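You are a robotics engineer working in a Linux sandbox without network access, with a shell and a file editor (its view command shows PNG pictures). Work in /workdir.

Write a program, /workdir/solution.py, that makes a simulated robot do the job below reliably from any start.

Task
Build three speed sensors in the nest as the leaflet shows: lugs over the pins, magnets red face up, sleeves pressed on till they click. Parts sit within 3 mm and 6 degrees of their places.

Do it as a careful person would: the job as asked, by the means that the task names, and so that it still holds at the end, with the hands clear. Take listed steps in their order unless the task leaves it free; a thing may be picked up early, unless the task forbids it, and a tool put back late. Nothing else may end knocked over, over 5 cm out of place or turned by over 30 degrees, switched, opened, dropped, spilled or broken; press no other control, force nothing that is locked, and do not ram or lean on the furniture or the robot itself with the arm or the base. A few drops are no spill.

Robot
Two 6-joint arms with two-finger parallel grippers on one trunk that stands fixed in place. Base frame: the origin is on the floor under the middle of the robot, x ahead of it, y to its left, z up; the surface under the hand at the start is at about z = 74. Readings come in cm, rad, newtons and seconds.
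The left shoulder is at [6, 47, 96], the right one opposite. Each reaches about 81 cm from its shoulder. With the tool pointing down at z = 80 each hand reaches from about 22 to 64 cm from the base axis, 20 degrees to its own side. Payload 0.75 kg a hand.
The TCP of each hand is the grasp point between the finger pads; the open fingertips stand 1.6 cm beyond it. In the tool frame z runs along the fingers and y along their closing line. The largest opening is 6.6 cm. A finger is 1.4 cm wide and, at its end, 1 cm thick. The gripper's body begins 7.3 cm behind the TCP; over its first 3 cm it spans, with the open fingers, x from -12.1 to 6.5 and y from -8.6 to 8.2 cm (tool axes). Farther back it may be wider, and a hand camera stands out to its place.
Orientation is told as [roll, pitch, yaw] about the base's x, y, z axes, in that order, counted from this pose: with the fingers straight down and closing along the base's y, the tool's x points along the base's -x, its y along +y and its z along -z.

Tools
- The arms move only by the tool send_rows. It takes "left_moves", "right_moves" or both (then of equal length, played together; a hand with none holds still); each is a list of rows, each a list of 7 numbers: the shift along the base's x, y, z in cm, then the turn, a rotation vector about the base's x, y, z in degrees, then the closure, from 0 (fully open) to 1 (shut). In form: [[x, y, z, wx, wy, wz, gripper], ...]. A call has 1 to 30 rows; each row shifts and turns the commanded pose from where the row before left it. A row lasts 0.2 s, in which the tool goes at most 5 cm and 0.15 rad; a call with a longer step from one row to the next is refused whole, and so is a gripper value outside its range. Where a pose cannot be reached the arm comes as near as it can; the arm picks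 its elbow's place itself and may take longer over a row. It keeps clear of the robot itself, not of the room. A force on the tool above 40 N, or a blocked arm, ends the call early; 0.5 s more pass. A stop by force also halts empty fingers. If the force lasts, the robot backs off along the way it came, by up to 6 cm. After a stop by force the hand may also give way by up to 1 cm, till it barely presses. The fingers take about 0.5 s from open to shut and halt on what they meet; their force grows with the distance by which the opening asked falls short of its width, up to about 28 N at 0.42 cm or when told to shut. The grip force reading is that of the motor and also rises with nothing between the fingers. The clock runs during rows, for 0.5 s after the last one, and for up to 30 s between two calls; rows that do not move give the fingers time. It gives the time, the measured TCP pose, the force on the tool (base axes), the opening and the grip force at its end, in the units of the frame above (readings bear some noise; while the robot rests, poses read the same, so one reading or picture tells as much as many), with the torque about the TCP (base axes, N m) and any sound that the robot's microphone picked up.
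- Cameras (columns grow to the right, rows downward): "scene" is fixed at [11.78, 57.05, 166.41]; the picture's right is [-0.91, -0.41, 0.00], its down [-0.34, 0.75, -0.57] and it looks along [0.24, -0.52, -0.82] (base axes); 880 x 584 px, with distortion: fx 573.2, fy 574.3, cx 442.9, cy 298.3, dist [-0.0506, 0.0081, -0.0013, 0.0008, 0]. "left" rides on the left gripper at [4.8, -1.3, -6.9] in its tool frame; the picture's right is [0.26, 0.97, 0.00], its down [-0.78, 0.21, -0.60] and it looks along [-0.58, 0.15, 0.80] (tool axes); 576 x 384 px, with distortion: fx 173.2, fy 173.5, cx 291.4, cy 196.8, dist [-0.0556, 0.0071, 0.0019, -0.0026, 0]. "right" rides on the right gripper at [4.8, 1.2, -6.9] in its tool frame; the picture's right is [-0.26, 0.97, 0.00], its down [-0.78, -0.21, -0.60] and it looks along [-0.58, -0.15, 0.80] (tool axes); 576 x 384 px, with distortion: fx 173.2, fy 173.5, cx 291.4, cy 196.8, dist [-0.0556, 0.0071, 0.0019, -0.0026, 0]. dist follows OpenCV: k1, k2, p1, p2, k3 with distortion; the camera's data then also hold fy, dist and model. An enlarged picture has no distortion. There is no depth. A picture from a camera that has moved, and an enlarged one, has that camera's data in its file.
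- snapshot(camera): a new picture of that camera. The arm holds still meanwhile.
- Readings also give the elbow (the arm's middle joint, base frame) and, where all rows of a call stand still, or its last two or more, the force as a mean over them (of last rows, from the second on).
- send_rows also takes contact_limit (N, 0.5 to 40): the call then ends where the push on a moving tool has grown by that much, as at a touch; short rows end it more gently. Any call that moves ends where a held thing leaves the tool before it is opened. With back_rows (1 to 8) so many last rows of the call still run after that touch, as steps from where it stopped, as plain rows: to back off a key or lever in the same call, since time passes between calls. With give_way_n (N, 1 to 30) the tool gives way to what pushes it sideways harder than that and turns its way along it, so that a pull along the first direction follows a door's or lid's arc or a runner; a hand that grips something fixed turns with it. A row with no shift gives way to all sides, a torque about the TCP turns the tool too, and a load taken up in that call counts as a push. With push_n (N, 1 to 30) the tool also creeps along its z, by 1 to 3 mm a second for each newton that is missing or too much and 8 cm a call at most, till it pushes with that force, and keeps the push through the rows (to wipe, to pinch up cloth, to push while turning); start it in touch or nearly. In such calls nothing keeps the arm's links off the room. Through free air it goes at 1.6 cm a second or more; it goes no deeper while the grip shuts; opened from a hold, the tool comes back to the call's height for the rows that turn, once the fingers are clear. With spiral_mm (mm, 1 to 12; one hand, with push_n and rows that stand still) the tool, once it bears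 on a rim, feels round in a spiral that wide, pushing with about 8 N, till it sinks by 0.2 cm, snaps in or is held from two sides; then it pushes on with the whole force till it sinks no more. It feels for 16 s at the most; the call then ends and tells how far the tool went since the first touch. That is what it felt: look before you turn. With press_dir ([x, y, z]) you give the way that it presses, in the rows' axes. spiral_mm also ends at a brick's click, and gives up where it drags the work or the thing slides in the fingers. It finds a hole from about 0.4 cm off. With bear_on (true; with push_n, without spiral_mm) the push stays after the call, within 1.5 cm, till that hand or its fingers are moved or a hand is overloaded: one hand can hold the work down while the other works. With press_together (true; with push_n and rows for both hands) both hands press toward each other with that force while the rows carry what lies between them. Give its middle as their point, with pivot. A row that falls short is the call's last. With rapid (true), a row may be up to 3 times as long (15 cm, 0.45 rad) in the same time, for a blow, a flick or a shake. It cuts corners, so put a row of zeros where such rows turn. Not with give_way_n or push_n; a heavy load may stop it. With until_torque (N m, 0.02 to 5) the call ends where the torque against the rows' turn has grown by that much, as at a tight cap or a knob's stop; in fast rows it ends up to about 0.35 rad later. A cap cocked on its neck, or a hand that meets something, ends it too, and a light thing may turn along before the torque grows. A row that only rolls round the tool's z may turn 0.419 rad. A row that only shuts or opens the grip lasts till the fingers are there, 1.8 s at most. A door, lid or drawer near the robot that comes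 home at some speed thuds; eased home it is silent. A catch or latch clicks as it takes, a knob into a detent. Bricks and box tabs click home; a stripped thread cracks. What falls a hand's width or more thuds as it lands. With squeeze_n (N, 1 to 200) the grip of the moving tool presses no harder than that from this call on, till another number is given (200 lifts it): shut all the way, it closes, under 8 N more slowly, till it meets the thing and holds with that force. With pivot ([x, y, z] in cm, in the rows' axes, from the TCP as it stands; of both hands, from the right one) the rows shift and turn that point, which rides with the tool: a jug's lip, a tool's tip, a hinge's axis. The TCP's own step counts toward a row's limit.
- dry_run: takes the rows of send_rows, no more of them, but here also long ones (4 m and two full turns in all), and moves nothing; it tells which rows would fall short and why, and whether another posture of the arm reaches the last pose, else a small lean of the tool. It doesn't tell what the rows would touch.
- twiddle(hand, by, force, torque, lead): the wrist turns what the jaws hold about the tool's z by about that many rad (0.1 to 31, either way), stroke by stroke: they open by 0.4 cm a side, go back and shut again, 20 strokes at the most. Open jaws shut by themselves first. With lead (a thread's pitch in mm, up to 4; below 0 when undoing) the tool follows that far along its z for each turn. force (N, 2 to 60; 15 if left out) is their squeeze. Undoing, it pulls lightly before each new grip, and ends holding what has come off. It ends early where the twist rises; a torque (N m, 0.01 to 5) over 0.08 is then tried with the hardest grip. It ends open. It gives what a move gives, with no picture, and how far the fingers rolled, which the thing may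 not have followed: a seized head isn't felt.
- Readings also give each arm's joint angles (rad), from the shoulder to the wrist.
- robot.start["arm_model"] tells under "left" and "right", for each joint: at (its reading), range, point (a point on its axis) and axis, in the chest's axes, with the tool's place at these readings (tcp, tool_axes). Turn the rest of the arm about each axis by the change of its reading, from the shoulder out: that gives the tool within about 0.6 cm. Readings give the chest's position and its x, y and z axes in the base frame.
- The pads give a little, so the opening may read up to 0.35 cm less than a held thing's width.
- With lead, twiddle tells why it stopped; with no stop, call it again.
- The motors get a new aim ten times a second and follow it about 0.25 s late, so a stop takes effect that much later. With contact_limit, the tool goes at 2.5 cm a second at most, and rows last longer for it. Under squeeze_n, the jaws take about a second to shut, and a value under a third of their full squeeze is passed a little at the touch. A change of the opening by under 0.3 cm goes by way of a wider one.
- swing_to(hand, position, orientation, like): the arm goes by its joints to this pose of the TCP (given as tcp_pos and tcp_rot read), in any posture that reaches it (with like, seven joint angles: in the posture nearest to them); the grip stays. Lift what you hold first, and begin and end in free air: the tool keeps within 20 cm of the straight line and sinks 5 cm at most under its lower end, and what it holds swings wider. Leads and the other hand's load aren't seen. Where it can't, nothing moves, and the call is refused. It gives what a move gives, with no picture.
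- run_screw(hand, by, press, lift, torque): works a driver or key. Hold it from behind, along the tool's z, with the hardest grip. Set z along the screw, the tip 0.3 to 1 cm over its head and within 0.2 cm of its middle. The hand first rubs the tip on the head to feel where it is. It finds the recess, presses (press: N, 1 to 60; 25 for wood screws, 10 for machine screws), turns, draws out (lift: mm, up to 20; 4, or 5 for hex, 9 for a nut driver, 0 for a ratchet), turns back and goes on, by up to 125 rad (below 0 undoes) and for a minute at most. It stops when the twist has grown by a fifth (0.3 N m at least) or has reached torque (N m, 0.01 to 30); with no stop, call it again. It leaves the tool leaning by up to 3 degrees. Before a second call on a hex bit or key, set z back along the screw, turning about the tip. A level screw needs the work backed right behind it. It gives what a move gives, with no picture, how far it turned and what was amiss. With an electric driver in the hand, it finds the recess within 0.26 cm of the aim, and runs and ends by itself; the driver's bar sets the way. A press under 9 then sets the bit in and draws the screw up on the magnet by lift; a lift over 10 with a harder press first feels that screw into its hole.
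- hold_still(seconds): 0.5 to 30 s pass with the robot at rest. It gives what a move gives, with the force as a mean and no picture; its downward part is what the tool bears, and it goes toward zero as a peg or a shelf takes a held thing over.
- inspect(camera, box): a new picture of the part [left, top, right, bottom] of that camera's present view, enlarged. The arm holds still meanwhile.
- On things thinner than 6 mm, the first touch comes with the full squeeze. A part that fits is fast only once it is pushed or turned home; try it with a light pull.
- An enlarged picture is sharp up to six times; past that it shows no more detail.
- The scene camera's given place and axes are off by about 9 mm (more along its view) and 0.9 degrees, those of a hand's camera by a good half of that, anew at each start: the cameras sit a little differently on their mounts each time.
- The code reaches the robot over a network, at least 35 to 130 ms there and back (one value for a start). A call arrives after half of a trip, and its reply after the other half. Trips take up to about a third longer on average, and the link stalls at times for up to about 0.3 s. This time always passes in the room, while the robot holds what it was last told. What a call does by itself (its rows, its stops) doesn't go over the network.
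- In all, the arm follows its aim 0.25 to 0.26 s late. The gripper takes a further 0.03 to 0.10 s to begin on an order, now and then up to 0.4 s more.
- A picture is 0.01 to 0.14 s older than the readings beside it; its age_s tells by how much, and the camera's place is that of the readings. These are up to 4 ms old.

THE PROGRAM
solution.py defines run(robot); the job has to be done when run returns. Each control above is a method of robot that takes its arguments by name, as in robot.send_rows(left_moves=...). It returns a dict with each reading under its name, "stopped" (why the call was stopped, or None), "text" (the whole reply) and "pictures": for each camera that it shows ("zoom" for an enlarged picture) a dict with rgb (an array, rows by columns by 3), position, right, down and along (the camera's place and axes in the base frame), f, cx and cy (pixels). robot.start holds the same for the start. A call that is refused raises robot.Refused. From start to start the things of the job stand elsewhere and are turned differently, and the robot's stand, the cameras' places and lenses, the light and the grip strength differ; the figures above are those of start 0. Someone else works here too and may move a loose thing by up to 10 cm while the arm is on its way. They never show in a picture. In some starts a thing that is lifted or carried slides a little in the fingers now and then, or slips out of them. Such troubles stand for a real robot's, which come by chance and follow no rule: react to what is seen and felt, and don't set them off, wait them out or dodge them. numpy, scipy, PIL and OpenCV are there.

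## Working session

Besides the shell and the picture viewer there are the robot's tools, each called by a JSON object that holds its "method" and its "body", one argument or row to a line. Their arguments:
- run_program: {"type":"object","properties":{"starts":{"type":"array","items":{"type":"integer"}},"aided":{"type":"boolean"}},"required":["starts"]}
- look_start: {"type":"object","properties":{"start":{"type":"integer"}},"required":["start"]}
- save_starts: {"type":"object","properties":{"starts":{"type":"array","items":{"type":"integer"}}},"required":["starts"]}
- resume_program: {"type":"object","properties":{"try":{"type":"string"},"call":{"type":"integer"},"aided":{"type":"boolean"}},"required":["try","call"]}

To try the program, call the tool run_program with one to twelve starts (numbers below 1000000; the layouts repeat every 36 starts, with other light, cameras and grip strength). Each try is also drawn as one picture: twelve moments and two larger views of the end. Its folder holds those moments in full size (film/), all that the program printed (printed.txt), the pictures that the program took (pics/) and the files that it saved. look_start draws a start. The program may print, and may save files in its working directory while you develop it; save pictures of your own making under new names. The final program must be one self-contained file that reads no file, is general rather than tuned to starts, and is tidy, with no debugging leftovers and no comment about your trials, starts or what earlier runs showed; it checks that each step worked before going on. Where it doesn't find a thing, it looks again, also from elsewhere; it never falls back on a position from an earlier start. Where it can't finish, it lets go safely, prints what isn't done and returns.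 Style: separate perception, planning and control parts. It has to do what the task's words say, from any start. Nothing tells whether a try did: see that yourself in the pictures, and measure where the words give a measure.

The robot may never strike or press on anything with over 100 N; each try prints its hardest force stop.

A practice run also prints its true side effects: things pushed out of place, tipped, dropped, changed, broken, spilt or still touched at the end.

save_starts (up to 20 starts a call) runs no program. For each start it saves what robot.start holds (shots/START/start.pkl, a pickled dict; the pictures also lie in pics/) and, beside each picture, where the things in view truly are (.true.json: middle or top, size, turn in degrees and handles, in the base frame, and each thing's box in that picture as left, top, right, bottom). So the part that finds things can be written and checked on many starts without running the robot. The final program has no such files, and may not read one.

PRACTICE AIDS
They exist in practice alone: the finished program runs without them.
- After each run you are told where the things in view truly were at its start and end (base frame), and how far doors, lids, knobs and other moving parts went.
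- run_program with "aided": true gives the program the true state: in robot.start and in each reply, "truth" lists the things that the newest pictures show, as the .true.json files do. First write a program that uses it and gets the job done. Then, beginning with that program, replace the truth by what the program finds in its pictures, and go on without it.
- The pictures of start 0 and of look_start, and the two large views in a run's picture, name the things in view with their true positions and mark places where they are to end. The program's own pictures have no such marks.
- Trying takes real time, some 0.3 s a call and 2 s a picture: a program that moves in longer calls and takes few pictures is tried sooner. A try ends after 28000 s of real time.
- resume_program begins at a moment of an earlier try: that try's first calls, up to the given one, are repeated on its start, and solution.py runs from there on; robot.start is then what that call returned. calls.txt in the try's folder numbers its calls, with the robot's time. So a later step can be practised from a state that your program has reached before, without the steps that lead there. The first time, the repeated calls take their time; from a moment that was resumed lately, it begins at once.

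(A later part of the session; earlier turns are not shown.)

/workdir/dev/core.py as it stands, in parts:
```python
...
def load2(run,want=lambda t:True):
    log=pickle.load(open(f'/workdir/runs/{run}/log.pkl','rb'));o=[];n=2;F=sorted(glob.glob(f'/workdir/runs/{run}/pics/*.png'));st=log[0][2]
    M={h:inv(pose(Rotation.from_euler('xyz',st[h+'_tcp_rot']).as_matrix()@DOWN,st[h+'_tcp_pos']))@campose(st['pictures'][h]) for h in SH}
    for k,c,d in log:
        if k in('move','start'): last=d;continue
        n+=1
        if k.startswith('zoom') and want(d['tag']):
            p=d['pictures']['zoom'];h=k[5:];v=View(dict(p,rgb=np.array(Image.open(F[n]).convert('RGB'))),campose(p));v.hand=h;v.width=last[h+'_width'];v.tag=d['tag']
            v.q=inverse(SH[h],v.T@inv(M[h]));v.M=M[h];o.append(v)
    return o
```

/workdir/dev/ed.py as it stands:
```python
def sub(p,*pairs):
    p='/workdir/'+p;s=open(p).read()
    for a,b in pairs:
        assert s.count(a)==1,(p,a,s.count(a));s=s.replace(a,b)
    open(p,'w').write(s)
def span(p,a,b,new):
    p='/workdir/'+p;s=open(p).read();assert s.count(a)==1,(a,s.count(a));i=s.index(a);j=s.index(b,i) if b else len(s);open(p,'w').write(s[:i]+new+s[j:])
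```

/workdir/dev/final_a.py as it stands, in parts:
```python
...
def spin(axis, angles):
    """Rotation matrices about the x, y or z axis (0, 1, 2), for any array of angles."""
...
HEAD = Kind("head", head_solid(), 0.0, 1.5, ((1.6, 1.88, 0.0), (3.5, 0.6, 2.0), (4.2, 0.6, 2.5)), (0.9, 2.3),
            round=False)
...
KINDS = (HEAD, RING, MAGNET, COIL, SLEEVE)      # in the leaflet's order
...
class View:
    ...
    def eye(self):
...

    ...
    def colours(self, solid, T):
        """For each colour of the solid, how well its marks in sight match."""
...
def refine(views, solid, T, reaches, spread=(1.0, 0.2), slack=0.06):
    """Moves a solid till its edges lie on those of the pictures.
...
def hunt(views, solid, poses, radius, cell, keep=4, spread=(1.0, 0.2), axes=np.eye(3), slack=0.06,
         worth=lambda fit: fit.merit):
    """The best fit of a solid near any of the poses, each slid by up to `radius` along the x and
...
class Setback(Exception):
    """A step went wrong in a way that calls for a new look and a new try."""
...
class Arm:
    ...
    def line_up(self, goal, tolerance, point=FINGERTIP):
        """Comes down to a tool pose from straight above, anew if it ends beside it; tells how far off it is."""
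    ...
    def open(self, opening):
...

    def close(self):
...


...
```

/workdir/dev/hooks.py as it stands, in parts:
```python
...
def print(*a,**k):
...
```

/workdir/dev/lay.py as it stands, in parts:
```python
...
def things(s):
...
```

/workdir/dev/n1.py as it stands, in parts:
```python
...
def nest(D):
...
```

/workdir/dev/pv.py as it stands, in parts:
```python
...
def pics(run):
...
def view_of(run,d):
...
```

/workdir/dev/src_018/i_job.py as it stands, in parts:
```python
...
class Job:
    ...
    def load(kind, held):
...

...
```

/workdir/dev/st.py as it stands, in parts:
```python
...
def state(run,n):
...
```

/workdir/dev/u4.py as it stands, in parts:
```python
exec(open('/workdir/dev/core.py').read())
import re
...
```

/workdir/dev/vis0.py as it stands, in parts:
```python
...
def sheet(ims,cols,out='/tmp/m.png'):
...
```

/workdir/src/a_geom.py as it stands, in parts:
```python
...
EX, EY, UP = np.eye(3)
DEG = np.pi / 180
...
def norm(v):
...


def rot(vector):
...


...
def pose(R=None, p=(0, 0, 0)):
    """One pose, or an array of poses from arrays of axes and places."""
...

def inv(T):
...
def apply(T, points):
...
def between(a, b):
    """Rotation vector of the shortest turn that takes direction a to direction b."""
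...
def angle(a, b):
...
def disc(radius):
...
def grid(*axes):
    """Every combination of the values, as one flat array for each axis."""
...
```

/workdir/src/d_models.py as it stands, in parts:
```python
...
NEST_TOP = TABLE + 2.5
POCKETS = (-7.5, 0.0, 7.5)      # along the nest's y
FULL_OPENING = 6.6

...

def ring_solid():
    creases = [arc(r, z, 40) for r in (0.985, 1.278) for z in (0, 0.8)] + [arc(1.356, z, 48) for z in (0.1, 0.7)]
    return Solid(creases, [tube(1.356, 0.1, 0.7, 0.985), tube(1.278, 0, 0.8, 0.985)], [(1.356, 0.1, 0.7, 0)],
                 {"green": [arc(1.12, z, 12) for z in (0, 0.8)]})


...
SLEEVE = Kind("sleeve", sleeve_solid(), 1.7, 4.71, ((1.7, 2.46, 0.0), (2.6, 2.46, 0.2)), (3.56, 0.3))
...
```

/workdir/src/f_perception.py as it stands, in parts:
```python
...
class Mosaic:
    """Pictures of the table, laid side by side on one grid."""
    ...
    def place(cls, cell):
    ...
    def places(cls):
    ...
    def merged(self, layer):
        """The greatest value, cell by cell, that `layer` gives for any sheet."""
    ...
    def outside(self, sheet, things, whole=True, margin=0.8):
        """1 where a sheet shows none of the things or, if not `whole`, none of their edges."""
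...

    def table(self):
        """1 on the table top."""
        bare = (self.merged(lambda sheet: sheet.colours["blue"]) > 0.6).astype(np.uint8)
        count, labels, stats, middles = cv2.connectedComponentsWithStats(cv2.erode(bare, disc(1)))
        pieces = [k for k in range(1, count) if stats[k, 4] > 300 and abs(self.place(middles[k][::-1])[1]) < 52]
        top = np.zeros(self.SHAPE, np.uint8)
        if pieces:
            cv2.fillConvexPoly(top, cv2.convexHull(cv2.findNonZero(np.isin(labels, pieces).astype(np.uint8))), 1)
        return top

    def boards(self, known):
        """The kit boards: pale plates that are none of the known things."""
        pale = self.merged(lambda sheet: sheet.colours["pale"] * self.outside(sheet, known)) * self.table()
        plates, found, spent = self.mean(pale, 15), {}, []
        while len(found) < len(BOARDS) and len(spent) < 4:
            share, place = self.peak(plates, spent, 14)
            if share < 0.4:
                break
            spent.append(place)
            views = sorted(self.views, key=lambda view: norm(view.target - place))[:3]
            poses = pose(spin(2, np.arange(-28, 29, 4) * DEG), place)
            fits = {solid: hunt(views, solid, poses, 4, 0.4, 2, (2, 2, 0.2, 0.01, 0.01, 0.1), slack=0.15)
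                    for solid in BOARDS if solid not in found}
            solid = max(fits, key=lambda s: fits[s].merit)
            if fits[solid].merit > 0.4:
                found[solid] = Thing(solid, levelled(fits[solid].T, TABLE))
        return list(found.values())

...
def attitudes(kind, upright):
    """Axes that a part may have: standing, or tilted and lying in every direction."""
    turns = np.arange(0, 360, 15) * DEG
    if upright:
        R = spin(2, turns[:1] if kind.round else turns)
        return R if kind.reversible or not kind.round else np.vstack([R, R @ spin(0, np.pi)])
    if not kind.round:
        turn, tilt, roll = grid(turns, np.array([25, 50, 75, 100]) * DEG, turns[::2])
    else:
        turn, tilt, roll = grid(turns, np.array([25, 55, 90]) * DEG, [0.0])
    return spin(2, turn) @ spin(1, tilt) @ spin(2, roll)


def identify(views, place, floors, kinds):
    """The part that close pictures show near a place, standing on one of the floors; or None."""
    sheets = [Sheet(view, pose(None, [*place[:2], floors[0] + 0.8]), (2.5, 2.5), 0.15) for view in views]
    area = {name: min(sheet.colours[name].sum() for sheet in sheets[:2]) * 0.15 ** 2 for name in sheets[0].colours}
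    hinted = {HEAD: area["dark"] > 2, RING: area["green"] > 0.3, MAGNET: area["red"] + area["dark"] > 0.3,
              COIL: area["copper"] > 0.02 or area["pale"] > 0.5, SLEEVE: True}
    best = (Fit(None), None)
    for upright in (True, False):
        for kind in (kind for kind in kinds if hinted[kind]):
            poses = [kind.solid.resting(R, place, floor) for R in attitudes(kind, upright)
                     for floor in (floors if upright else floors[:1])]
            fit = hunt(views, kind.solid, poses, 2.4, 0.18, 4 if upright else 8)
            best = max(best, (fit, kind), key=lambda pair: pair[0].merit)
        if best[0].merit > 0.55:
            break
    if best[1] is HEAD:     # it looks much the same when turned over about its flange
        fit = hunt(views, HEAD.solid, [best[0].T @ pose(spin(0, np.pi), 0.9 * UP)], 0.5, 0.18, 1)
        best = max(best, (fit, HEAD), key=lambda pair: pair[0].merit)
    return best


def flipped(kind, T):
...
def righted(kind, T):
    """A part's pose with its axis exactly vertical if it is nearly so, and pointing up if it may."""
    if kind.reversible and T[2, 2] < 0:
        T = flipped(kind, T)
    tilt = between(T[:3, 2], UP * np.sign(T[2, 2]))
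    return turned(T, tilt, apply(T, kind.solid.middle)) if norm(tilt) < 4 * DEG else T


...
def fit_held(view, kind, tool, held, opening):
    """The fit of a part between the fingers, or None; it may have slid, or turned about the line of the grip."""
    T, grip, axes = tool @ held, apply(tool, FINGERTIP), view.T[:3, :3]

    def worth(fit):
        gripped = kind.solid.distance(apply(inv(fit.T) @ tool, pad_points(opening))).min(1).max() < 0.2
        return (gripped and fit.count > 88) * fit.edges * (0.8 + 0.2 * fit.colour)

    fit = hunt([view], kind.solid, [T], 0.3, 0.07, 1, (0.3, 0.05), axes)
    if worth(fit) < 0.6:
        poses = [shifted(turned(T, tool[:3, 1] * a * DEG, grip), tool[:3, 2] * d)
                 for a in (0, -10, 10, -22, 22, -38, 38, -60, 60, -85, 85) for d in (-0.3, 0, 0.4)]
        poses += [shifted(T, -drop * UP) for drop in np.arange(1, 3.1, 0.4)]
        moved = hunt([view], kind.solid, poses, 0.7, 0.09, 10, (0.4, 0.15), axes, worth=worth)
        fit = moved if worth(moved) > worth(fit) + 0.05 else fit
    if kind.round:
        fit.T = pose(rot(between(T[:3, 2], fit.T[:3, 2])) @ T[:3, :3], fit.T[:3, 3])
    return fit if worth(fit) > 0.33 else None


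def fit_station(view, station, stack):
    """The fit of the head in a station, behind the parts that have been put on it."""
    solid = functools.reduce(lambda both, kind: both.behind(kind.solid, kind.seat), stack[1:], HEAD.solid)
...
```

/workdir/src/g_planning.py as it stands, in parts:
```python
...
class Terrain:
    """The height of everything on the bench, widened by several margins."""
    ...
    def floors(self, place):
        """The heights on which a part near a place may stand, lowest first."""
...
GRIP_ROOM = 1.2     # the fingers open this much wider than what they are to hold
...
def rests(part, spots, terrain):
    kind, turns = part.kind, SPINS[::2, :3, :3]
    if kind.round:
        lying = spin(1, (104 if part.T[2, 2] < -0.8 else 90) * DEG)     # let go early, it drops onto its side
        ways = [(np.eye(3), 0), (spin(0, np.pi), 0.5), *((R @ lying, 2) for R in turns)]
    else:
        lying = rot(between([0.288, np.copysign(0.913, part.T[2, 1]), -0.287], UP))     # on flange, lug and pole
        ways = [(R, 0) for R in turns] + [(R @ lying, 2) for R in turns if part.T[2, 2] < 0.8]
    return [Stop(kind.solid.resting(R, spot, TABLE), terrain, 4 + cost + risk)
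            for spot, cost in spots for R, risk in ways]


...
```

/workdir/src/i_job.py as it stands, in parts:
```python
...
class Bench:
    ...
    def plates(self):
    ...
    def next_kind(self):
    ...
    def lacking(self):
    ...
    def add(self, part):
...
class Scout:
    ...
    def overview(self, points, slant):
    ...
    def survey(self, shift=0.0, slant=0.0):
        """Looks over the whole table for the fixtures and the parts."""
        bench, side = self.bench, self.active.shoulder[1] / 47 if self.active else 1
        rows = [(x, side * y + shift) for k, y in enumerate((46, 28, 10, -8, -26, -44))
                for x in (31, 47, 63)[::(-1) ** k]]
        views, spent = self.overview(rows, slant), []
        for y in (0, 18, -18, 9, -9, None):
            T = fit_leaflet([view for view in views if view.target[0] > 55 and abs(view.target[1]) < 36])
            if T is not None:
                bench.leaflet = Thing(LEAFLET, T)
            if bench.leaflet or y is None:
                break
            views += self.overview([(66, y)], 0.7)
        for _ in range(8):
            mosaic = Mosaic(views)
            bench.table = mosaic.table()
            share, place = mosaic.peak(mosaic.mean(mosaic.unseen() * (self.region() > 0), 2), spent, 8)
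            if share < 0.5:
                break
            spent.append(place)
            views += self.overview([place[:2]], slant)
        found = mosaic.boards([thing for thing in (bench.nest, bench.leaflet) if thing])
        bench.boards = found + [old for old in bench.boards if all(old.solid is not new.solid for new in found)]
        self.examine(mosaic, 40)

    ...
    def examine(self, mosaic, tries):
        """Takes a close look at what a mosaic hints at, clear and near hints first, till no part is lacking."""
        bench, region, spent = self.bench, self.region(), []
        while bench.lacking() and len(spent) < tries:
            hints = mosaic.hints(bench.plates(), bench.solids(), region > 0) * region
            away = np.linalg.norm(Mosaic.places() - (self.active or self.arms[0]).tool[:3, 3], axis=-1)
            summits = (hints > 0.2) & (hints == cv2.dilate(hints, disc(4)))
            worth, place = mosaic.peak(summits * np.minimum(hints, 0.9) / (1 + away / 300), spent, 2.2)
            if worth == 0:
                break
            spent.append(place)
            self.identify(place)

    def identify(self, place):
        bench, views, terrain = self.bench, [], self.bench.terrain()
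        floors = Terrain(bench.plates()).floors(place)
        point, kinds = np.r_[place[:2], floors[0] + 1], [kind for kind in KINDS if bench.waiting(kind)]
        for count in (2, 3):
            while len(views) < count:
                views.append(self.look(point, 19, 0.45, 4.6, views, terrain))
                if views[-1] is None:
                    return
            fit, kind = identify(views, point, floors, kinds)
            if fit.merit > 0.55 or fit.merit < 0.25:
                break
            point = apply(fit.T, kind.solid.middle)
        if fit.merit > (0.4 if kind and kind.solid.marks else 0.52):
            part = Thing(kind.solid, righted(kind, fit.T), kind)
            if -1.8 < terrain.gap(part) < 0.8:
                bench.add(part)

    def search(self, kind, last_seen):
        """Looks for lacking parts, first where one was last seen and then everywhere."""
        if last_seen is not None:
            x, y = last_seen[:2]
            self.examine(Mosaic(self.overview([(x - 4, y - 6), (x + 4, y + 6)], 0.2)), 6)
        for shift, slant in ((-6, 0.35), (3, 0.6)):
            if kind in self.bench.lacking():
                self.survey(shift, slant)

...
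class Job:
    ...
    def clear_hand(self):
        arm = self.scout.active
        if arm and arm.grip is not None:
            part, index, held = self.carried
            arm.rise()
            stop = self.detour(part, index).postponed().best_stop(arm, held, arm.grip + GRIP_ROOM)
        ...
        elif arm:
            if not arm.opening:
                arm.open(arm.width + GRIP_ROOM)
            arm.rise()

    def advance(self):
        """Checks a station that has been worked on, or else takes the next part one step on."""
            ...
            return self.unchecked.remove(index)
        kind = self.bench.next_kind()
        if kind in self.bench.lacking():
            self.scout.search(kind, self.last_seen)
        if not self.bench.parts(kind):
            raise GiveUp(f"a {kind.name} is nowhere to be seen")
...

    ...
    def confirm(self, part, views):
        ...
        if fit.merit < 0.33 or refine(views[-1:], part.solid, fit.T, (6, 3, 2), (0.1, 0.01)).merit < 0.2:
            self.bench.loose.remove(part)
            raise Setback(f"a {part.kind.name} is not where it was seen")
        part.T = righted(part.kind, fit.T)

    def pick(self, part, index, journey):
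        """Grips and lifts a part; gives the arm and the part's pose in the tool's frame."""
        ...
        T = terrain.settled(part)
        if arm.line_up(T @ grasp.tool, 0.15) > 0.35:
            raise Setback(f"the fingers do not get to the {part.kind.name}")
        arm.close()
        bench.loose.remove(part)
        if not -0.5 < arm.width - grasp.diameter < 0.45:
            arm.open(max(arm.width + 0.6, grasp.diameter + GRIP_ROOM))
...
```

View /tmp/m1.png

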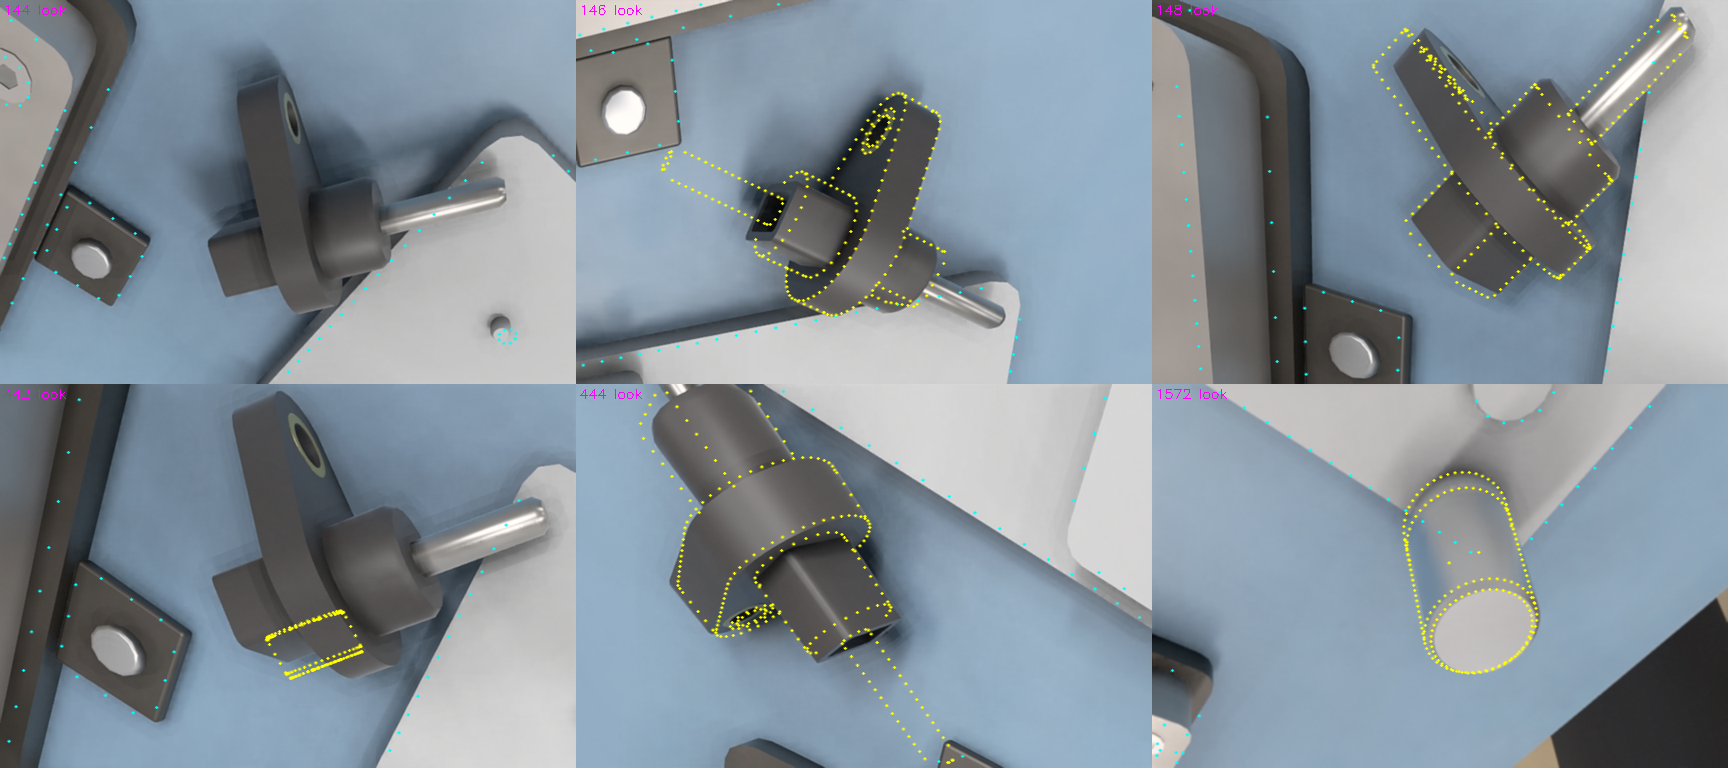

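```bash
cd /workdir && export OMP_NUM_THREADS=1 && cat > dev/v4.py <<'E'
exec(open('/workdir/dev/pv.py').read().split("if __name__")[0])
ims=[]
for run,k in (('032_start20',9),('032_start20',10),('032_start20',80),('032_start20',141),('032_start24',4),('032_start24',5)):
    V,F,S,P=pics(run);f=F[k];vs=[view_of(run,d) for d in V if d['n'] in f['views']]
    T=f['T'];print(run,k,[d['side'] for d in V if d['n'] in f['views']],round(f['edges'],2),round(f['colour'],2),apply(T,HEAD.solid.middle))
    for T0 in (T,T@pose(spin(0,np.pi),0.9*UP)):
        a=hunt(vs,HEAD.solid,[T0],0.5,0.18,1);b=refine(vs,HEAD.solid,T0,(12,8,5,3,2));c=refine(vs,HEAD.solid,T0,(12,8,5,3,2),slack=0.15)
        print('   ',[(round(x.edges,2),round(x.colour,2)) for x in (a,b,c)],apply(a.T,HEAD.solid.middle),[round(refine([v],HEAD.solid,c.T,(8,5,3,2)).edges,2) for v in vs])
E
python3 dev/v4.py
```

```text
032_start20 9 ['left', 'left'] 0.6 0.62 [46.477 17.406 75.235]
    [(0.59, 0.62), (0.6, 0.62), (0.6, 0.65)] [46.479 17.404 75.235] [0.61, 0.59]
    [(0.87, 0.64), (0.88, 0.64), (0.88, 0.64)] [44.401 18.833 75.233] [0.89, 0.89]
032_start20 10 ['left', 'left', 'left'] 0.48 0.66 [44.496 18.762 75.201]
    [(0.84, 0.66), (0.64, 0.63), (0.65, 0.64)] [44.408 18.868 75.221] [0.87, 0.88, 0.64]
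    [(0.49, 0.6), (0.41, 0.6), (0.42, 0.61)] [46.526 17.428 75.138] [0.44, 0.59, 0.51]
032_start20 80 ['left', 'left', 'left'] 0.43 0.63 [46.556 17.491 75.277]
    [(0.62, 0.64), (0.62, 0.64), (0.61, 0.66)] [46.435 17.456 75.219] [0.52, 0.63, 0.62]
    [(0.85, 0.6), (0.85, 0.6), (0.86, 0.6)] [44.399 18.881 75.22 ] [0.87, 0.86, 0.89]
032_start20 141 ['left', 'left'] 0.58 0.71 [46.494 17.407 75.258]
    [(0.58, 0.71), (0.62, 0.69), (0.61, 0.68)] [46.495 17.402 75.264] [0.61, 0.6]
    [(0.87, 0.7), (0.87, 0.69), (0.87, 0.68)] [44.427 18.845 75.234] [0.89, 0.86]
032_start24 4 ['left', 'left'] 0.72 0.58 [39.184  8.724 75.384]
    [(0.89, 0.59), (0.89, 0.59), (0.89, 0.57)] [39.165  8.704 75.323] [0.91, 0.91]
    [(0.64, 0.62), (0.64, 0.62), (0.63, 0.62)] [40.386  6.511 75.345] [0.68, 0.61]
032_start24 5 ['left', 'left', 'left'] 0.65 0.6 [40.385  6.5   75.361]
    [(0.64, 0.6), (0.65, 0.6), (0.64, 0.6)] [40.384  6.501 75.359] [0.67, 0.63, 0.63]
    [(0.85, 0.57), (0.85, 0.58), (0.85, 0.58)] [39.177  8.692 75.369] [0.91, 0.91, 0.89]
```

```bash
cd /workdir && export OMP_NUM_THREADS=1 && ls runs/032_start20 | grep -v state; cat > dev/v5.py <<'E'
exec(open('/workdir/dev/core.py').read())
import os,collections
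rows=collections.defaultdict(list)
for r in sorted(glob.glob('/workdir/runs/02[5-9]*')+glob.glob('/workdir/runs/03*')):
    if not os.path.exists(r+'/log.pkl'): continue
    V,F,S=pickle.load(open(r+'/log.pkl','rb'))
    K={k.name:k for k in KINDS}
    conf=[(f['solid'],apply(f['T'],K[f['solid']].solid.middle),f['T'][:3,2]) for f in F if f['tag']=='confirm' and f['edges']>0.68]
    I=[f for f in F if f['tag']=='identify']
    for i,f in enumerate(I):
        if i+1<len(I) and I[i+1]['views'][:2]==f['views'][:2]: continue
        m=f['edges']*(.25+.75*f['colour']);p=apply(f['T'],K[f['solid']].solid.middle)
        true=any(s==f['solid'] and norm(p-c)<0.9 for s,c,a in conf)
        if m>0.3 and f['edges']<0.68: rows[f['solid'],true].append((round(f['edges'],2),round(m,2),os.path.basename(r)[1:].replace('_start','/'),f['call']))
for k in sorted(rows):
    print(k,len(rows[k]),sorted(rows[k],reverse=not k[1])[:9])
E
python3 dev/v5.py
```

```text
calls.txt
film
film.png
log.pkl
log.txt
pics
printed.txt
solution.py
('coil', True) 3 [(0.63, 0.48, '32/20', 116), (0.66, 0.57, '27/38', 258), (0.67, 0.58, '31/81', 907)]
('head', False) 3 [(0.65, 0.45, '32/24', 131), (0.57, 0.47, '30/48', 196), (0.43, 0.31, '32/20', 444)]
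('head', True) 6 [(0.46, 0.35, '30/83', 393), (0.48, 0.36, '32/20', 148), (0.51, 0.41, '28/47', 117), (0.58, 0.41, '31/81', 252), (0.67, 0.58, '28/54', 165), (0.68, 0.5, '26/9', 134)]
('magnet', False) 5 [(0.67, 0.61, '32/21', 164), (0.63, 0.56, '28/55', 163), (0.48, 0.31, '32/20', 246), (0.43, 0.31, '32/20', 257), (0.43, 0.3, '31/81', 258)]
('magnet', True) 1 [(0.61, 0.57, '30/91', 124)]
('ring', True) 2 [(0.51, 0.51, '26/7', 124), (0.62, 0.62, '26/3', 130)]
('sleeve', False) 78 [(0.53, 0.53, '32/20', 402), (0.52, 0.52, '32/25', 840), (0.51, 0.51, '32/25', 203), (0.49, 0.49, '30/45', 203), (0.48, 0.48, '32/25', 829), (0.47, 0.47, '32/25', 216), (0.47, 0.47, '32/23', 163), (0.46, 0.46, '32/25', 209), (0.46, 0.46, '30/45', 977)]
('sleeve', True) 3 [(0.4, 0.4, '32/25', 923), (0.58, 0.58, '26/3', 890), (0.66, 0.66, '32/25', 929)]
```

```bash
cd /workdir && export OMP_NUM_THREADS=1 && grep "MOVE\|>> " runs/032_start25/log.txt | sed 's/  */ /g' | cut -c1-110 | tail -12; grep "identify" runs/032_start25/log.txt | sed 's/  */ /g' | grep -v "e0\.[123]" | cut -c1-110 | tail -32; python3 dev/pv.py 032_start25 840 203 829 923 929 216 && cp /tmp/m.png /tmp/m1.png
```

```text
[554 1297s] MOVE magnet [28.24 20.26 74.53] tilt 0.0 yaw 0 to 2 stops 1
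[593 1351s] MOVE magnet [56.4 31.96 74.61] tilt 0.0 yaw 0 to 1 stops 1
[632 1402s] MOVE magnet [29.56 12.15 74.49] tilt 0.0 yaw -0 to 0 stops 1
[685 1472s] MOVE coil [ 38.76 -23.33 75.69] tilt 0.0 yaw 0 to 0 stops 2
[723 1520s] MOVE coil [ 59.07 -33.75 75.03] tilt 0.0 yaw -0 to 1 stops 2
[776 1586s] MOVE coil [ 32.03 -11.49 74.84] tilt 0.0 yaw 0 to 2 stops 2
[929 1886s] MOVE sleeve [28.16 -0.49 75.79] tilt 0.0 yaw -0 to 2 stops 1
[971 1944s] MOVE sleeve [ 30.96 -18.63 76.6 ] tilt 0.0 yaw 0 to 0 stops 1
[1014 2000s] MOVE sleeve [ 48.21 -21.45 76.64] tilt 0.0 yaw -0 to 1 stops 1
[1063 2063s] >> Sensor 1 is built.
[1063 2063s] >> Sensor 2 is built.
[1063 2063s] >> Sensor 3 is built.
[135 382s] #4 identify head e0.88 c0.93 n431 [53.08 26.31 77.35] tilt 0.1 yaw -149
[139 390s] #5 identify head e0.87 c0.80 n429 [28.53 27.1 77.25] tilt 0.0 yaw 33
[143 396s] #6 identify magnet e0.86 c0.93 n353 [28.19 20.27 74.51] tilt 0.2 yaw -0
[147 402s] #7 identify magnet e0.86 c0.97 n354 [29.56 12.15 74.49] tilt 0.3 yaw -0
[151 408s] #8 identify sleeve e0.87 c1.00 n383 [28.16 -0.49 75.79] tilt 0.2 yaw -0
[156 422s] #9 identify coil e0.79 c0.71 n396 [ 32.03 -11.49 74.84] tilt 0.0 yaw 0
[160 427s] #10 identify ring e0.90 c1.00 n382 [ 25.46 -12.17 74.43] tilt 0.1 yaw -0
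[164 434s] #11 identify ring e0.89 c1.00 n389 [51.28 -8.1 74.54] tilt 0.3 yaw -0
[169 447s] #12 identify head e0.89 c0.96 n453 [48.73 6.83 77.32] tilt 0.2 yaw -122
[174 460s] #13 identify coil e0.78 c0.83 n390 [ 59.07 -33.75 75.03] tilt 0.3 yaw -0
[178 471s] #14 identify ring e0.90 c1.00 n383 [ 25.64 -32.09 74.39] tilt 0.3 yaw 0
[182 477s] #15 identify coil e0.74 c0.89 n400 [ 38.76 -23.33 75.69] tilt 0.2 yaw 0
[189 506s] #17 identify magnet e0.87 c0.92 n454 [28.24 20.26 74.53] tilt 0.3 yaw -0
[194 518s] #18 identify magnet e0.53 c0.47 n317 [53.23 62.45 75.08] tilt 56.2 yaw 90
[196 536s] #19 identify magnet e0.42 c0.37 n484 [52.54 62.5 75.02] tilt 56.7 yaw 90
[201 572s] #20 identify sleeve e0.48 c1.00 n382 [ 74.88 -35.31 75.66] tilt 58.6 yaw -0
[203 580s] #21 identify sleeve e0.51 c1.00 n332 [ 77.61 -37.78 76.23] tilt 59.6 yaw -135
[209 592s] #23 identify sleeve e0.46 c1.00 n470 [ 75.4 -34.54 75.79] tilt 55.7 yaw -0
[216 612s] #25 identify sleeve e0.47 c1.00 n637 [ 73.43 -40.09 76.12] tilt 61.6 yaw -0
[222 626s] #27 identify sleeve e0.43 c1.00 n529 [ 73.36 -42.33 76.33] tilt 61.4 yaw -0
[235 661s] #30 identify magnet e0.56 c0.65 n318 [35.14 12.1 74.69] tilt 118.5 yaw -0
[265 786s] #38 identify sleeve e0.87 c1.00 n298 [ 30.96 -18.63 76.6 ] tilt 0.3 yaw 0
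[284 852s] #43 identify magnet e0.46 c0.73 n307 [50.05 5.83 74.58] tilt 93.0 yaw 159
[287 862s] #44 identify head e0.89 c0.96 n572 [48.69 6.82 77.32] tilt 0.1 yaw -122
[299 887s] identify nothing [50. 52. 75.]
[303 894s] identify nothing [62.4 44. 75. ]
[312 916s] #48 identify sleeve e0.40 c1.00 n359 [36.81 -8.67 75. ] tilt 84.6 yaw -1
[829 1673s] #142 identify sleeve e0.48 c1.00 n434 [41.41 2.5 78.7 ] tilt 23.1 yaw 120
[840 1698s] #145 identify sleeve e0.52 c1.00 n395 [41.41 1.81 78.64] tilt 26.1 yaw -90
[915 1856s] #150 identify sleeve e0.48 c1.00 n334 [ 73.43 -39.54 76.06] tilt 53.5 yaw 0
[923 1873s] #153 identify sleeve e0.40 c1.00 n557 [ 48.27 -21.4 76.25] tilt 1.8 yaw -0
[929 1886s] #155 identify sleeve e0.66 c1.00 n573 [ 48.21 -21.45 76.64] tilt 0.2 yaw -0
```

View /tmp/m1.png

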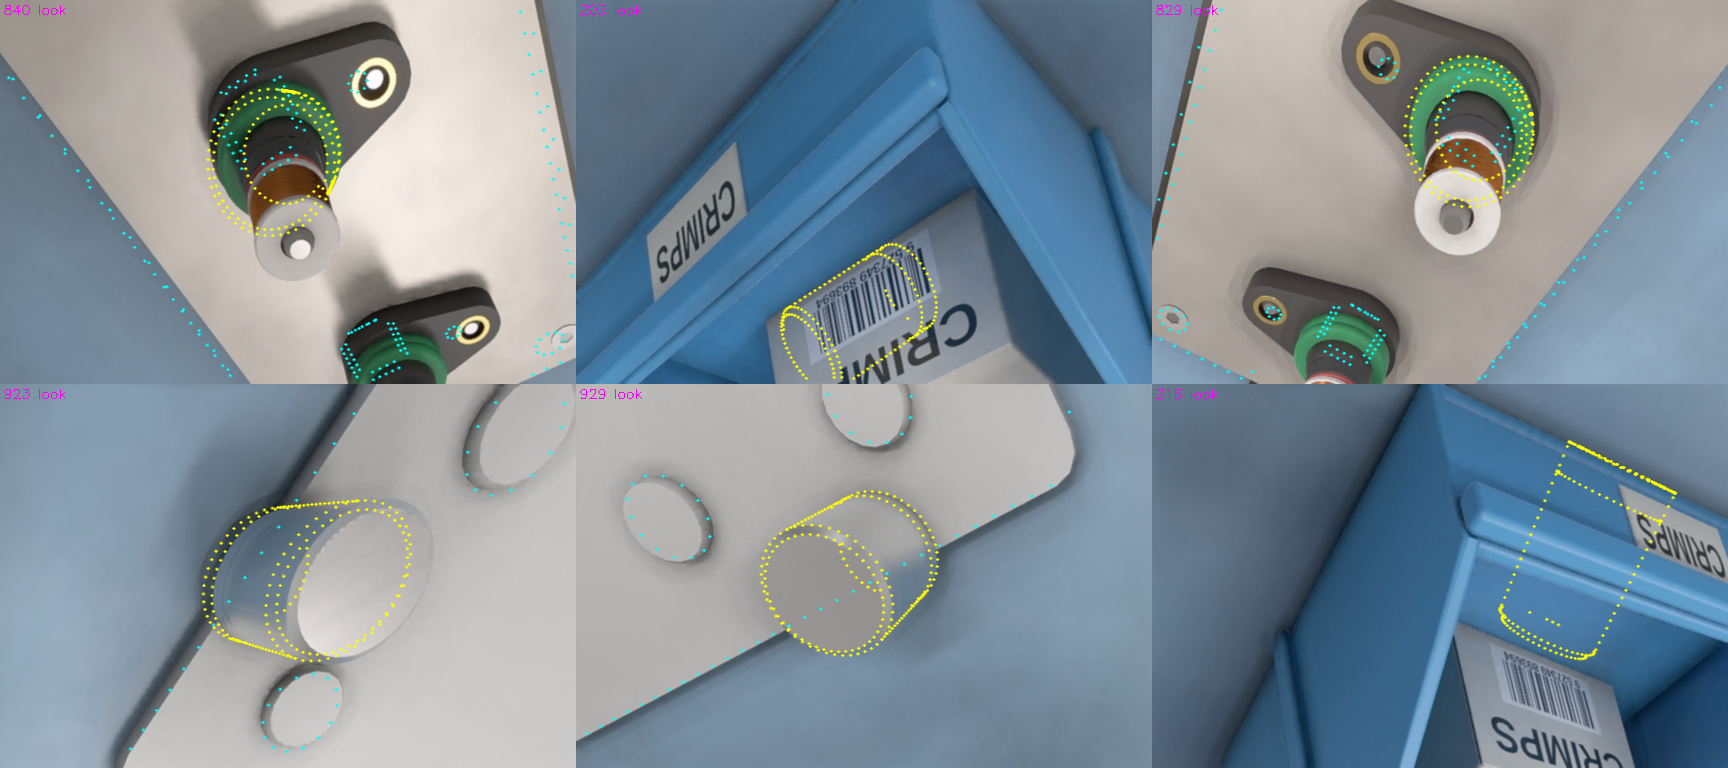

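```bash
cd /workdir && export OMP_NUM_THREADS=1 && ls shots | head -30 | tr '\n' ' '; python3 - <<'E'
import json,glob
names=set()
for f in glob.glob('/workdir/shots/*/pics/*.true.json'):
    d=json.load(open(f));d=d if isinstance(d,list) else d.get('things',d)
    for t in d: names.add(t['name'] if isinstance(t,dict) else t)
print(names)
E
ls runs/032_start25/pics | head -5; cat > dev/v6.py <<'E'
exec(open('/workdir/dev/pv.py').read().split("if __name__")[0])
run='032_start25';V,F,S,P=pics(run);ims=[]
c=[d for d in V if d['by']=='look' and d['target'][0]>55 and d['target'][1]<-30 and d['target'][2]==74]
for d in c[:4]:
    v=view_of(run,d);im=(255*(v.image.clip(0,255)/255.)**.7).astype(np.uint8);cv2.putText(im,str(d['call']),(3,14),0,.45,(255,0,255),1);ims.append(im);print(d['call'],v.eye,d['target'])
sheet(ims,2)
E
python3 dev/v6.py
```

```text
0 1 10 11 12 13 14 15 16 17 18 19 2 3 4 5 6 7 8 9 {'sensor head', 'ring magnet', 'seal ring', 'coil kit board', 'sensor sleeve', 'head kit board', 'copper coil'}
000_left.json
000_left.png
000_right.json
000_right.png
000_scene.json
98 [ 53.523 -41.126 102.235] [ 63. -44.  74.]
110 [ 60.04  -42.309 100.162] [ 74.4 -41.2  74. ]
860 [ 54.14  -47.936 102.28 ] [ 63. -52.  74.]
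862 [ 53.099 -32.707 102.2  ] [ 63. -34.  74.]
```

View /tmp/m.png

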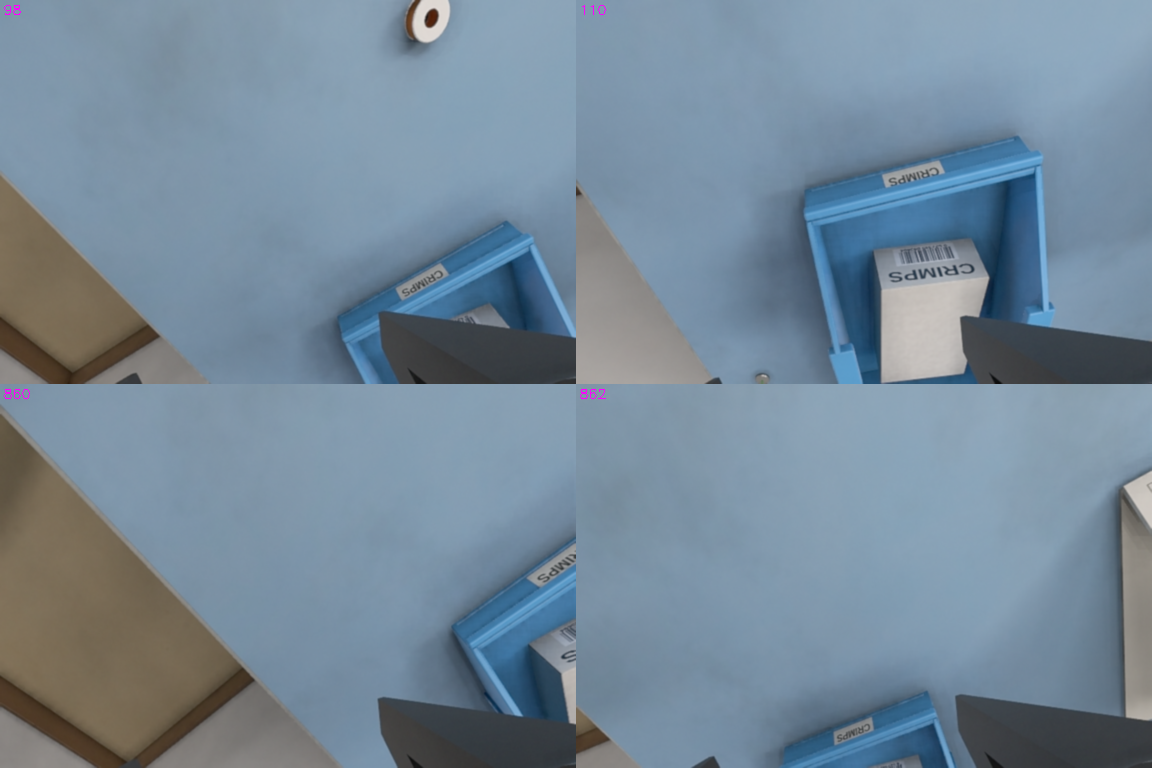

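```bash
cd /workdir && export OMP_NUM_THREADS=1 && ./lg 032_start20 1201 1211 "recheck\|STATE" 420; python3 - <<'E'
import pickle,numpy as np
np.set_printoptions(precision=2,suppress=True,linewidth=200)
V,F,S=pickle.load(open('/workdir/runs/032_start20/log.pkl','rb'))
for c,kw,r in S:
    if 1203<=c<=1211: print(c,len(kw.get('right_moves',[])),r['right_tcp_pos'],r['right_joint angles'],r['right_wrist_force'])
st=pickle.load(open('/workdir/shots/0/start.pkl','rb'))
print([j['range'] for j in st['arm_model']['right']['joints']] if 'joints' in st['arm_model']['right'] else st['arm_model']['right'])
E
```

```text
1201 #237 fit_station head e0.82 c0.64 n160 moved [-0.02 -0.11 -0.] [0.06 -0.05 -0.]
1201 #238 top coil e0.70 c0.89 n184 moved [-0.01 -0. -0.04] [-2.25 0.71 -0.01]
1201 gauge 1 -0.04
1201 MOVE coil [52.67 -14.71 74.83] tilt 89.7 yaw 90 to 0 stops 170
1201 grasp right cost 5.0 d 1.64 lean 38 az -269 q [0.39 0.89 1.34 0.86 0.85 -1.78]
1203 #239 confirm coil e0.74 c0.58 n190 moved [-0.02 0.02 -0.12] [-0.4 -0.01 0.3]
1203 grasp right cost 7.8 d 1.64 lean 37 az -268 q [0.39 0.89 1.34 0.85 0.86 -1.77]
1207 #242 confirm coil e0.62 c0.59 n381 moved [0. 0.01 -0.02] [0.36 0.01 0.14]
1210 !! None ['right hand out of reach, approached as far as the arm can: row 24 (row 24: joint 2 at its end (1 is at the shoulder); short by 0.2 cm and 0.122 rad)']
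1210 >> Setback: the right arm was stopped: out of reach
1211 MOVE coil [45.49 -39.31 74.66] tilt 0.0 yaw -0 to 0 stops 2
1211 grasp right cost 0.9 d 1.64 lean 23 az -45 q [0.37 0.49 2.05 -0.73 0.56 1.77]
1204 2 [52.78, -16.81, 84.98] [0.356, 0.716, 0.0, 1.353, 0.794, 1.004, -1.703] [10.5, 6.0, -4.6]
1205 4 [52.76, -15.66, 84.96] [0.379, 0.73, 0.0, 1.321, 0.78, 1.004, -1.676] [-11.9, -5.4, 2.1]
1206 8 [52.68, -15.85, 79.73] [0.377, 0.824, 0.0, 1.337, 0.827, 0.93, -1.768] [-4.1, -0.8, 4.2]
1208 30 [50.79, -16.25, 79.97] [0.405, 1.229, 0.0, 0.506, 0.571, 1.768, -2.178] [-23.2, -10.1, 3.5]
1209 30 [45.54, -19.43, 80.89] [0.55, 1.23, 0.0, 0.466, 0.164, 2.087, -2.976] [-8.8, -5.0, 1.2]
1210 30 [45.53, -19.57, 81.02] [0.611, 1.232, 0.0, 0.45, -0.01, 2.103, -0.337] [-15.8, -12.2, 3.0]
1211 7 [45.28, -19.77, 83.72] [0.613, 1.197, 0.0, 0.438, -0.017, 2.166, -0.339] [-0.1, 0.0, -6.5]
{'at': [0.87441, 0.11694, 0.0, 1.40098, 0.00017, 1.63485, 0.87266], 'range': [[-3.05433, 3.05433], [-1.81514, 1.22173], [0.0, 0.0], [0.03491, 3.10669], [-3.05433, 3.05433], [-1.8326, 2.19911], [-3.05433, 3.05433]], 'point': [[6.0, -47.0, -4.8], [6.0, -47.0, 0.0], [6.0, -47.0, 0.0], [12.04, -39.78, 29.1], [24.85, -24.46, 30.16], [31.26, -16.8, 30.69], [31.18, -16.89, 20.21]], 'axis': [[0.0, 0.0, 1.0], [-0.7671, 0.6415, 0.0], [0.0, 0.0, 0.0], [-0.7671, 0.6415, 0.0], [0.6406, 0.766, 0.0529], [-0.7671, 0.6415, 0.0002], [-0.0073, -0.0083, -0.9999]], 'slides': [False, False, False, False, False, False, False], 'tcp': [31.12, -16.96, 10.72], 'tool_axes': [[-1.0, -0.0008, 0.0065], [-0.0009, 1.0, -0.0083], [-0.0065, -0.0083, -0.9999]]}
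```

```bash
cd /workdir && export OMP_NUM_THREADS=1 && cat > /tmp/e.py <<'E'
exec(open('/workdir/dev/ed.py').read())
sub('src/d_models.py',
('''POCKETS = (-7.5, 0.0, 7.5)      # along the nest's y
''','''TABLE_WIDTH = 120.0             # the nest is bolted on midway
POCKETS = (-7.5, 0.0, 7.5)      # along the nest's y
'''),
('''def ring_solid():''','''def head_on_flank(side):
    """The axes of a head that lies on one flank (side = 1 or -1) of its flange."""
    return rot(between([0.301, side * 0.954, 0], UP))


def ring_solid():'''))
span('src/f_perception.py','    def table(self):','    def boards(','''    def table(self, nest):
        """1 on the top of the table that bears the nest."""
        near = np.abs(apply(inv(nest.T), self.places())[..., 1]) < TABLE_WIDTH / 2 - 1
        bare = (near & (self.merged(lambda sheet: sheet.colours["blue"]) > 0.6)).astype(np.uint8)
        count, labels, stats, _ = cv2.connectedComponentsWithStats(cv2.erode(bare, disc(1)))
        pieces = [k for k in range(1, count) if stats[k, 4] > 300]
        top = np.zeros(self.SHAPE, np.uint8)
        if pieces:
            cv2.fillConvexPoly(top, cv2.convexHull(cv2.findNonZero(np.isin(labels, pieces).astype(np.uint8))), 1)
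        return top

''')
sub('src/f_perception.py',
('''    def boards(self, known):
        """The kit boards: pale plates that are none of the known things."""
        pale = self.merged(lambda sheet: sheet.colours["pale"] * self.outside(sheet, known)) * self.table()
''','''    def boards(self, known, table):
        """The kit boards: pale plates on the table that are none of the known things."""
        pale = self.merged(lambda sheet: sheet.colours["pale"] * self.outside(sheet, known)) * table
'''),
('''    if not kind.round:
        turn, tilt, roll = grid(turns, np.array([25, 50, 75, 100]) * DEG, turns[::2])
    else:
        turn, tilt, roll = grid(turns, np.array([25, 55, 90]) * DEG, [0.0])
    return spin(2, turn) @ spin(1, tilt) @ spin(2, roll)
''','''    if kind.round:
        turn, tilt = grid(turns, np.array([25, 55, 90]) * DEG)
        return spin(2, turn) @ spin(1, tilt)
    turn, tilt, roll = grid(turns, np.array([25, 50, 75, 105]) * DEG, turns[::2])
    on_flanks = [spin(2, turns) @ head_on_flank(side) for side in (1, -1)]
    return np.vstack([spin(2, turn) @ spin(1, tilt) @ spin(2, roll), *on_flanks])
'''),
('''            best = max(best, (fit, kind), key=lambda pair: pair[0].merit)
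        if best[0].merit > 0.55:
            break
    if best[1] is HEAD:     # it looks much the same when turned over about its flange
        fit = hunt(views, HEAD.solid, [best[0].T @ pose(spin(0, np.pi), 0.9 * UP)], 0.5, 0.18, 1)
        best = max(best, (fit, HEAD), key=lambda pair: pair[0].merit)
    return best
''','''            best = max(best, (polished(views, kind, fit), kind), key=lambda pair: pair[0].merit)
        if best[0].merit > 0.6:
            break
    return best


def polished(views, kind, fit):
    """The best of some further fits. A head looks much the same turned over, so that is tried too."""
    fits, turn = [fit], np.eye(4) if kind.round else pose(spin(0, np.pi), 0.9 * UP)
    for _ in range(2 if kind.round else 3):
        fits.append(hunt(views, kind.solid, [fits[-1].T @ turn], 0.5, 0.18, 1))
    return max(fits, key=lambda fit: fit.merit)
'''),
('''    """A part's pose with its axis exactly vertical if it is nearly so, and pointing up if it may."""
    if kind.reversible and T[2, 2] < 0:
        T = flipped(kind, T)
''','''    """A part's pose with its axis exactly vertical if it is nearly so."""
'''))
sub('src/g_planning.py',
('''        lying = rot(between([0.288, np.copysign(0.913, part.T[2, 1]), -0.287], UP))     # on flange, lug and pole
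''','''        lying = head_on_flank(np.copysign(1, part.T[2, 1]))
'''))
sub('src/i_job.py',
('bench.table = mosaic.table()','bench.table = mosaic.table(bench.nest)'),
('if thing])\n        bench.boards','if thing], bench.table)\n        bench.boards'),
('if fit.merit > 0.55 or fit.merit < 0.25:','if fit.merit > 0.6 or fit.merit < 0.25:'),
('else 0.52):','else 0.57):'),
('''    def search(self, kind, last_seen):
        """Looks for lacking parts, first where one was last seen and then everywhere."""
        if last_seen is not None:
            x, y = last_seen[:2]
            self.examine(Mosaic(self.overview([(x - 4, y - 6), (x + 4, y + 6)], 0.2)), 6)
        for shift, slant in ((-6, 0.35), (3, 0.6)):
''','''    def search_near(self, place):
        """Looks for lacking parts round the place where one was last seen."""
        if self.bench.lacking():
            x, y = place[:2]
            self.examine(Mosaic(self.overview([(x - 4, y - 6), (x + 4, y + 6)], 0.2)), 6)

    def search(self, kind):
        """Looks over the whole table from other viewpoints, as long as a kind of part is lacking."""
        for shift, slant in ((-6, 0.35), (3, 0.6), (-3, 0.2)):
'''),
('''        kind = self.bench.next_kind()
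        if kind in self.bench.lacking():
            self.scout.search(kind, self.last_seen)
''','''        kind, place, self.last_seen = self.bench.next_kind(), self.last_seen, None
        if place is not None:
            self.scout.search_near(place)
        self.scout.search(kind)
'''),
('''        if arm.line_up(T @ grasp.tool, 0.15) > 0.35:
            raise Setback(f"the fingers do not get to the {part.kind.name}")
        arm.close()
        bench.loose.remove(part)
''','''        bench.loose.remove(part)
        if arm.line_up(T @ grasp.tool, 0.15) > 0.35:
            raise Setback(f"the fingers do not get to the {part.kind.name}")
        arm.close()
'''),
('''        arm.open(arm.width + GRIP_ROOM)

    def put_down''','''        arm.open(arm.width + GRIP_ROOM)
        self.last_seen = None

    def put_down'''))
E
python3 /tmp/e.py && grep -n "flipped" src/*.py && cat > dev/v7.py <<'E'
exec(open('/workdir/dev/pv.py').read().split("if __name__")[0])
import os
cases=[('032_start20',c) for c in (146,148,442,444,700,116,402,246,509,694)]+[('032_start24',129),('032_start24',131),('032_start25',923),('032_start25',929),('032_start25',840),('032_start25',203),('030_start83',393),('028_start47',117),('031_start81',252),('026_start7',124),('026_start3',130),('026_start3',890),('030_start45',203)]
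for run,c in cases:
    V,F,S,P=pics(run);f=min([f for f in F if f['tag']=='identify'],key=lambda f:abs(f['call']-c));vs=[view_of(run,d) for d in V if d['n'] in f['views']]
    ns=sorted(int(x[5:-4]) for x in os.listdir(f'/workdir/runs/{run}') if x.startswith('state'));b=state(run,ns[0]).bench
    t=time.time();fit,k=identify(vs,vs[-1].target,Terrain(b.plates()).floors(vs[0].target),KINDS if c<800 else [SLEEVE])
    print(run,c,f['solid'],round(f['edges'],2),'->',k.name,round(fit.edges,2),round(fit.merit,2),apply(fit.T,k.solid.middle).round(1),round(angle(fit.T[:3,2],UP)/DEG),f'{time.time()-t:.0f}s',flush=True)
E
python3 dev/v7.py
```

```text
src/f_perception.py:235:def flipped(kind, T):
src/g_planning.py:259:    return [Stop(T, terrain) for T in ([seat, flipped(kind, seat)] if kind.reversible else [seat])]
032_start20 146 head 0.6 -> head 0.87 0.64 [44.4 18.8 75.2] 90 16s
032_start20 148 head 0.48 -> head 0.86 0.64 [44.4 18.9 75.2] 90 26s
032_start20 442 magnet 0.4 -> head 0.86 0.59 [44.4 18.8 75.2] 90 20s
032_start20 444 head 0.43 -> head 0.85 0.6 [44.4 18.9 75.2] 90 27s
032_start20 700 head 0.58 -> head 0.88 0.68 [44.4 18.8 75.2] 90 19s
032_start20 116 coil 0.63 -> coil 0.63 0.48 [ 52.7 -14.7  74.8] 90 7s
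032_start20 402 sleeve 0.53 -> sleeve 0.53 0.53 [42.3 84.8 75.3] 86 29s
032_start20 246 magnet 0.48 -> magnet 0.48 0.32 [54.2 63.3 74.5] 89 34s
032_start20 509 magnet 0.57 -> magnet 0.58 0.37 [45.4 -2.4 74.4] 120 4s
032_start20 694 magnet 0.54 -> magnet 0.54 0.4 [60.5 63.4 74.9] 91 25s
032_start24 129 head 0.72 -> head 0.88 0.61 [39.2  8.7 75.3] 90 23s
032_start24 131 head 0.65 -> head 0.86 0.59 [39.2  8.7 75.4] 90 35s
032_start25 923 sleeve 0.4 -> sleeve 0.84 0.84 [ 48.2 -21.4  76.7] 0 1s
032_start25 929 sleeve 0.66 -> sleeve 0.82 0.82 [ 48.2 -21.4  76.7] 0 1s
032_start25 840 sleeve 0.52 -> sleeve 0.54 0.54 [41.3  1.7 78.7] 27 2s
032_start25 203 sleeve 0.51 -> sleeve 0.58 0.58 [ 77.9 -37.2  76.2] 59 5s
030_start83 393 head 0.46 -> head 0.86 0.66 [ 51.7 -13.2  75.2] 90 36s
028_start47 117 head 0.51 -> head 0.88 0.85 [39.5 39.7 78.2] 0 3s
031_start81 252 head 0.58 -> head 0.9 0.76 [37.2 40.1 77.2] 0 33s
026_start7 124 ring 0.51 -> ring 0.83 0.83 [ 36.  -30.6  75.1] 36 11s
026_start3 130 ring 0.62 -> ring 0.86 0.86 [ 43.9 -16.   75.1] 15 4s
026_start3 890 sleeve 0.58 -> sleeve 0.58 0.58 [35.3 10.  75.2] 90 1s
030_start45 203 sleeve 0.49 -> sleeve 0.5 0.5 [ 78.4 -45.9  76.2] 53 6s
```

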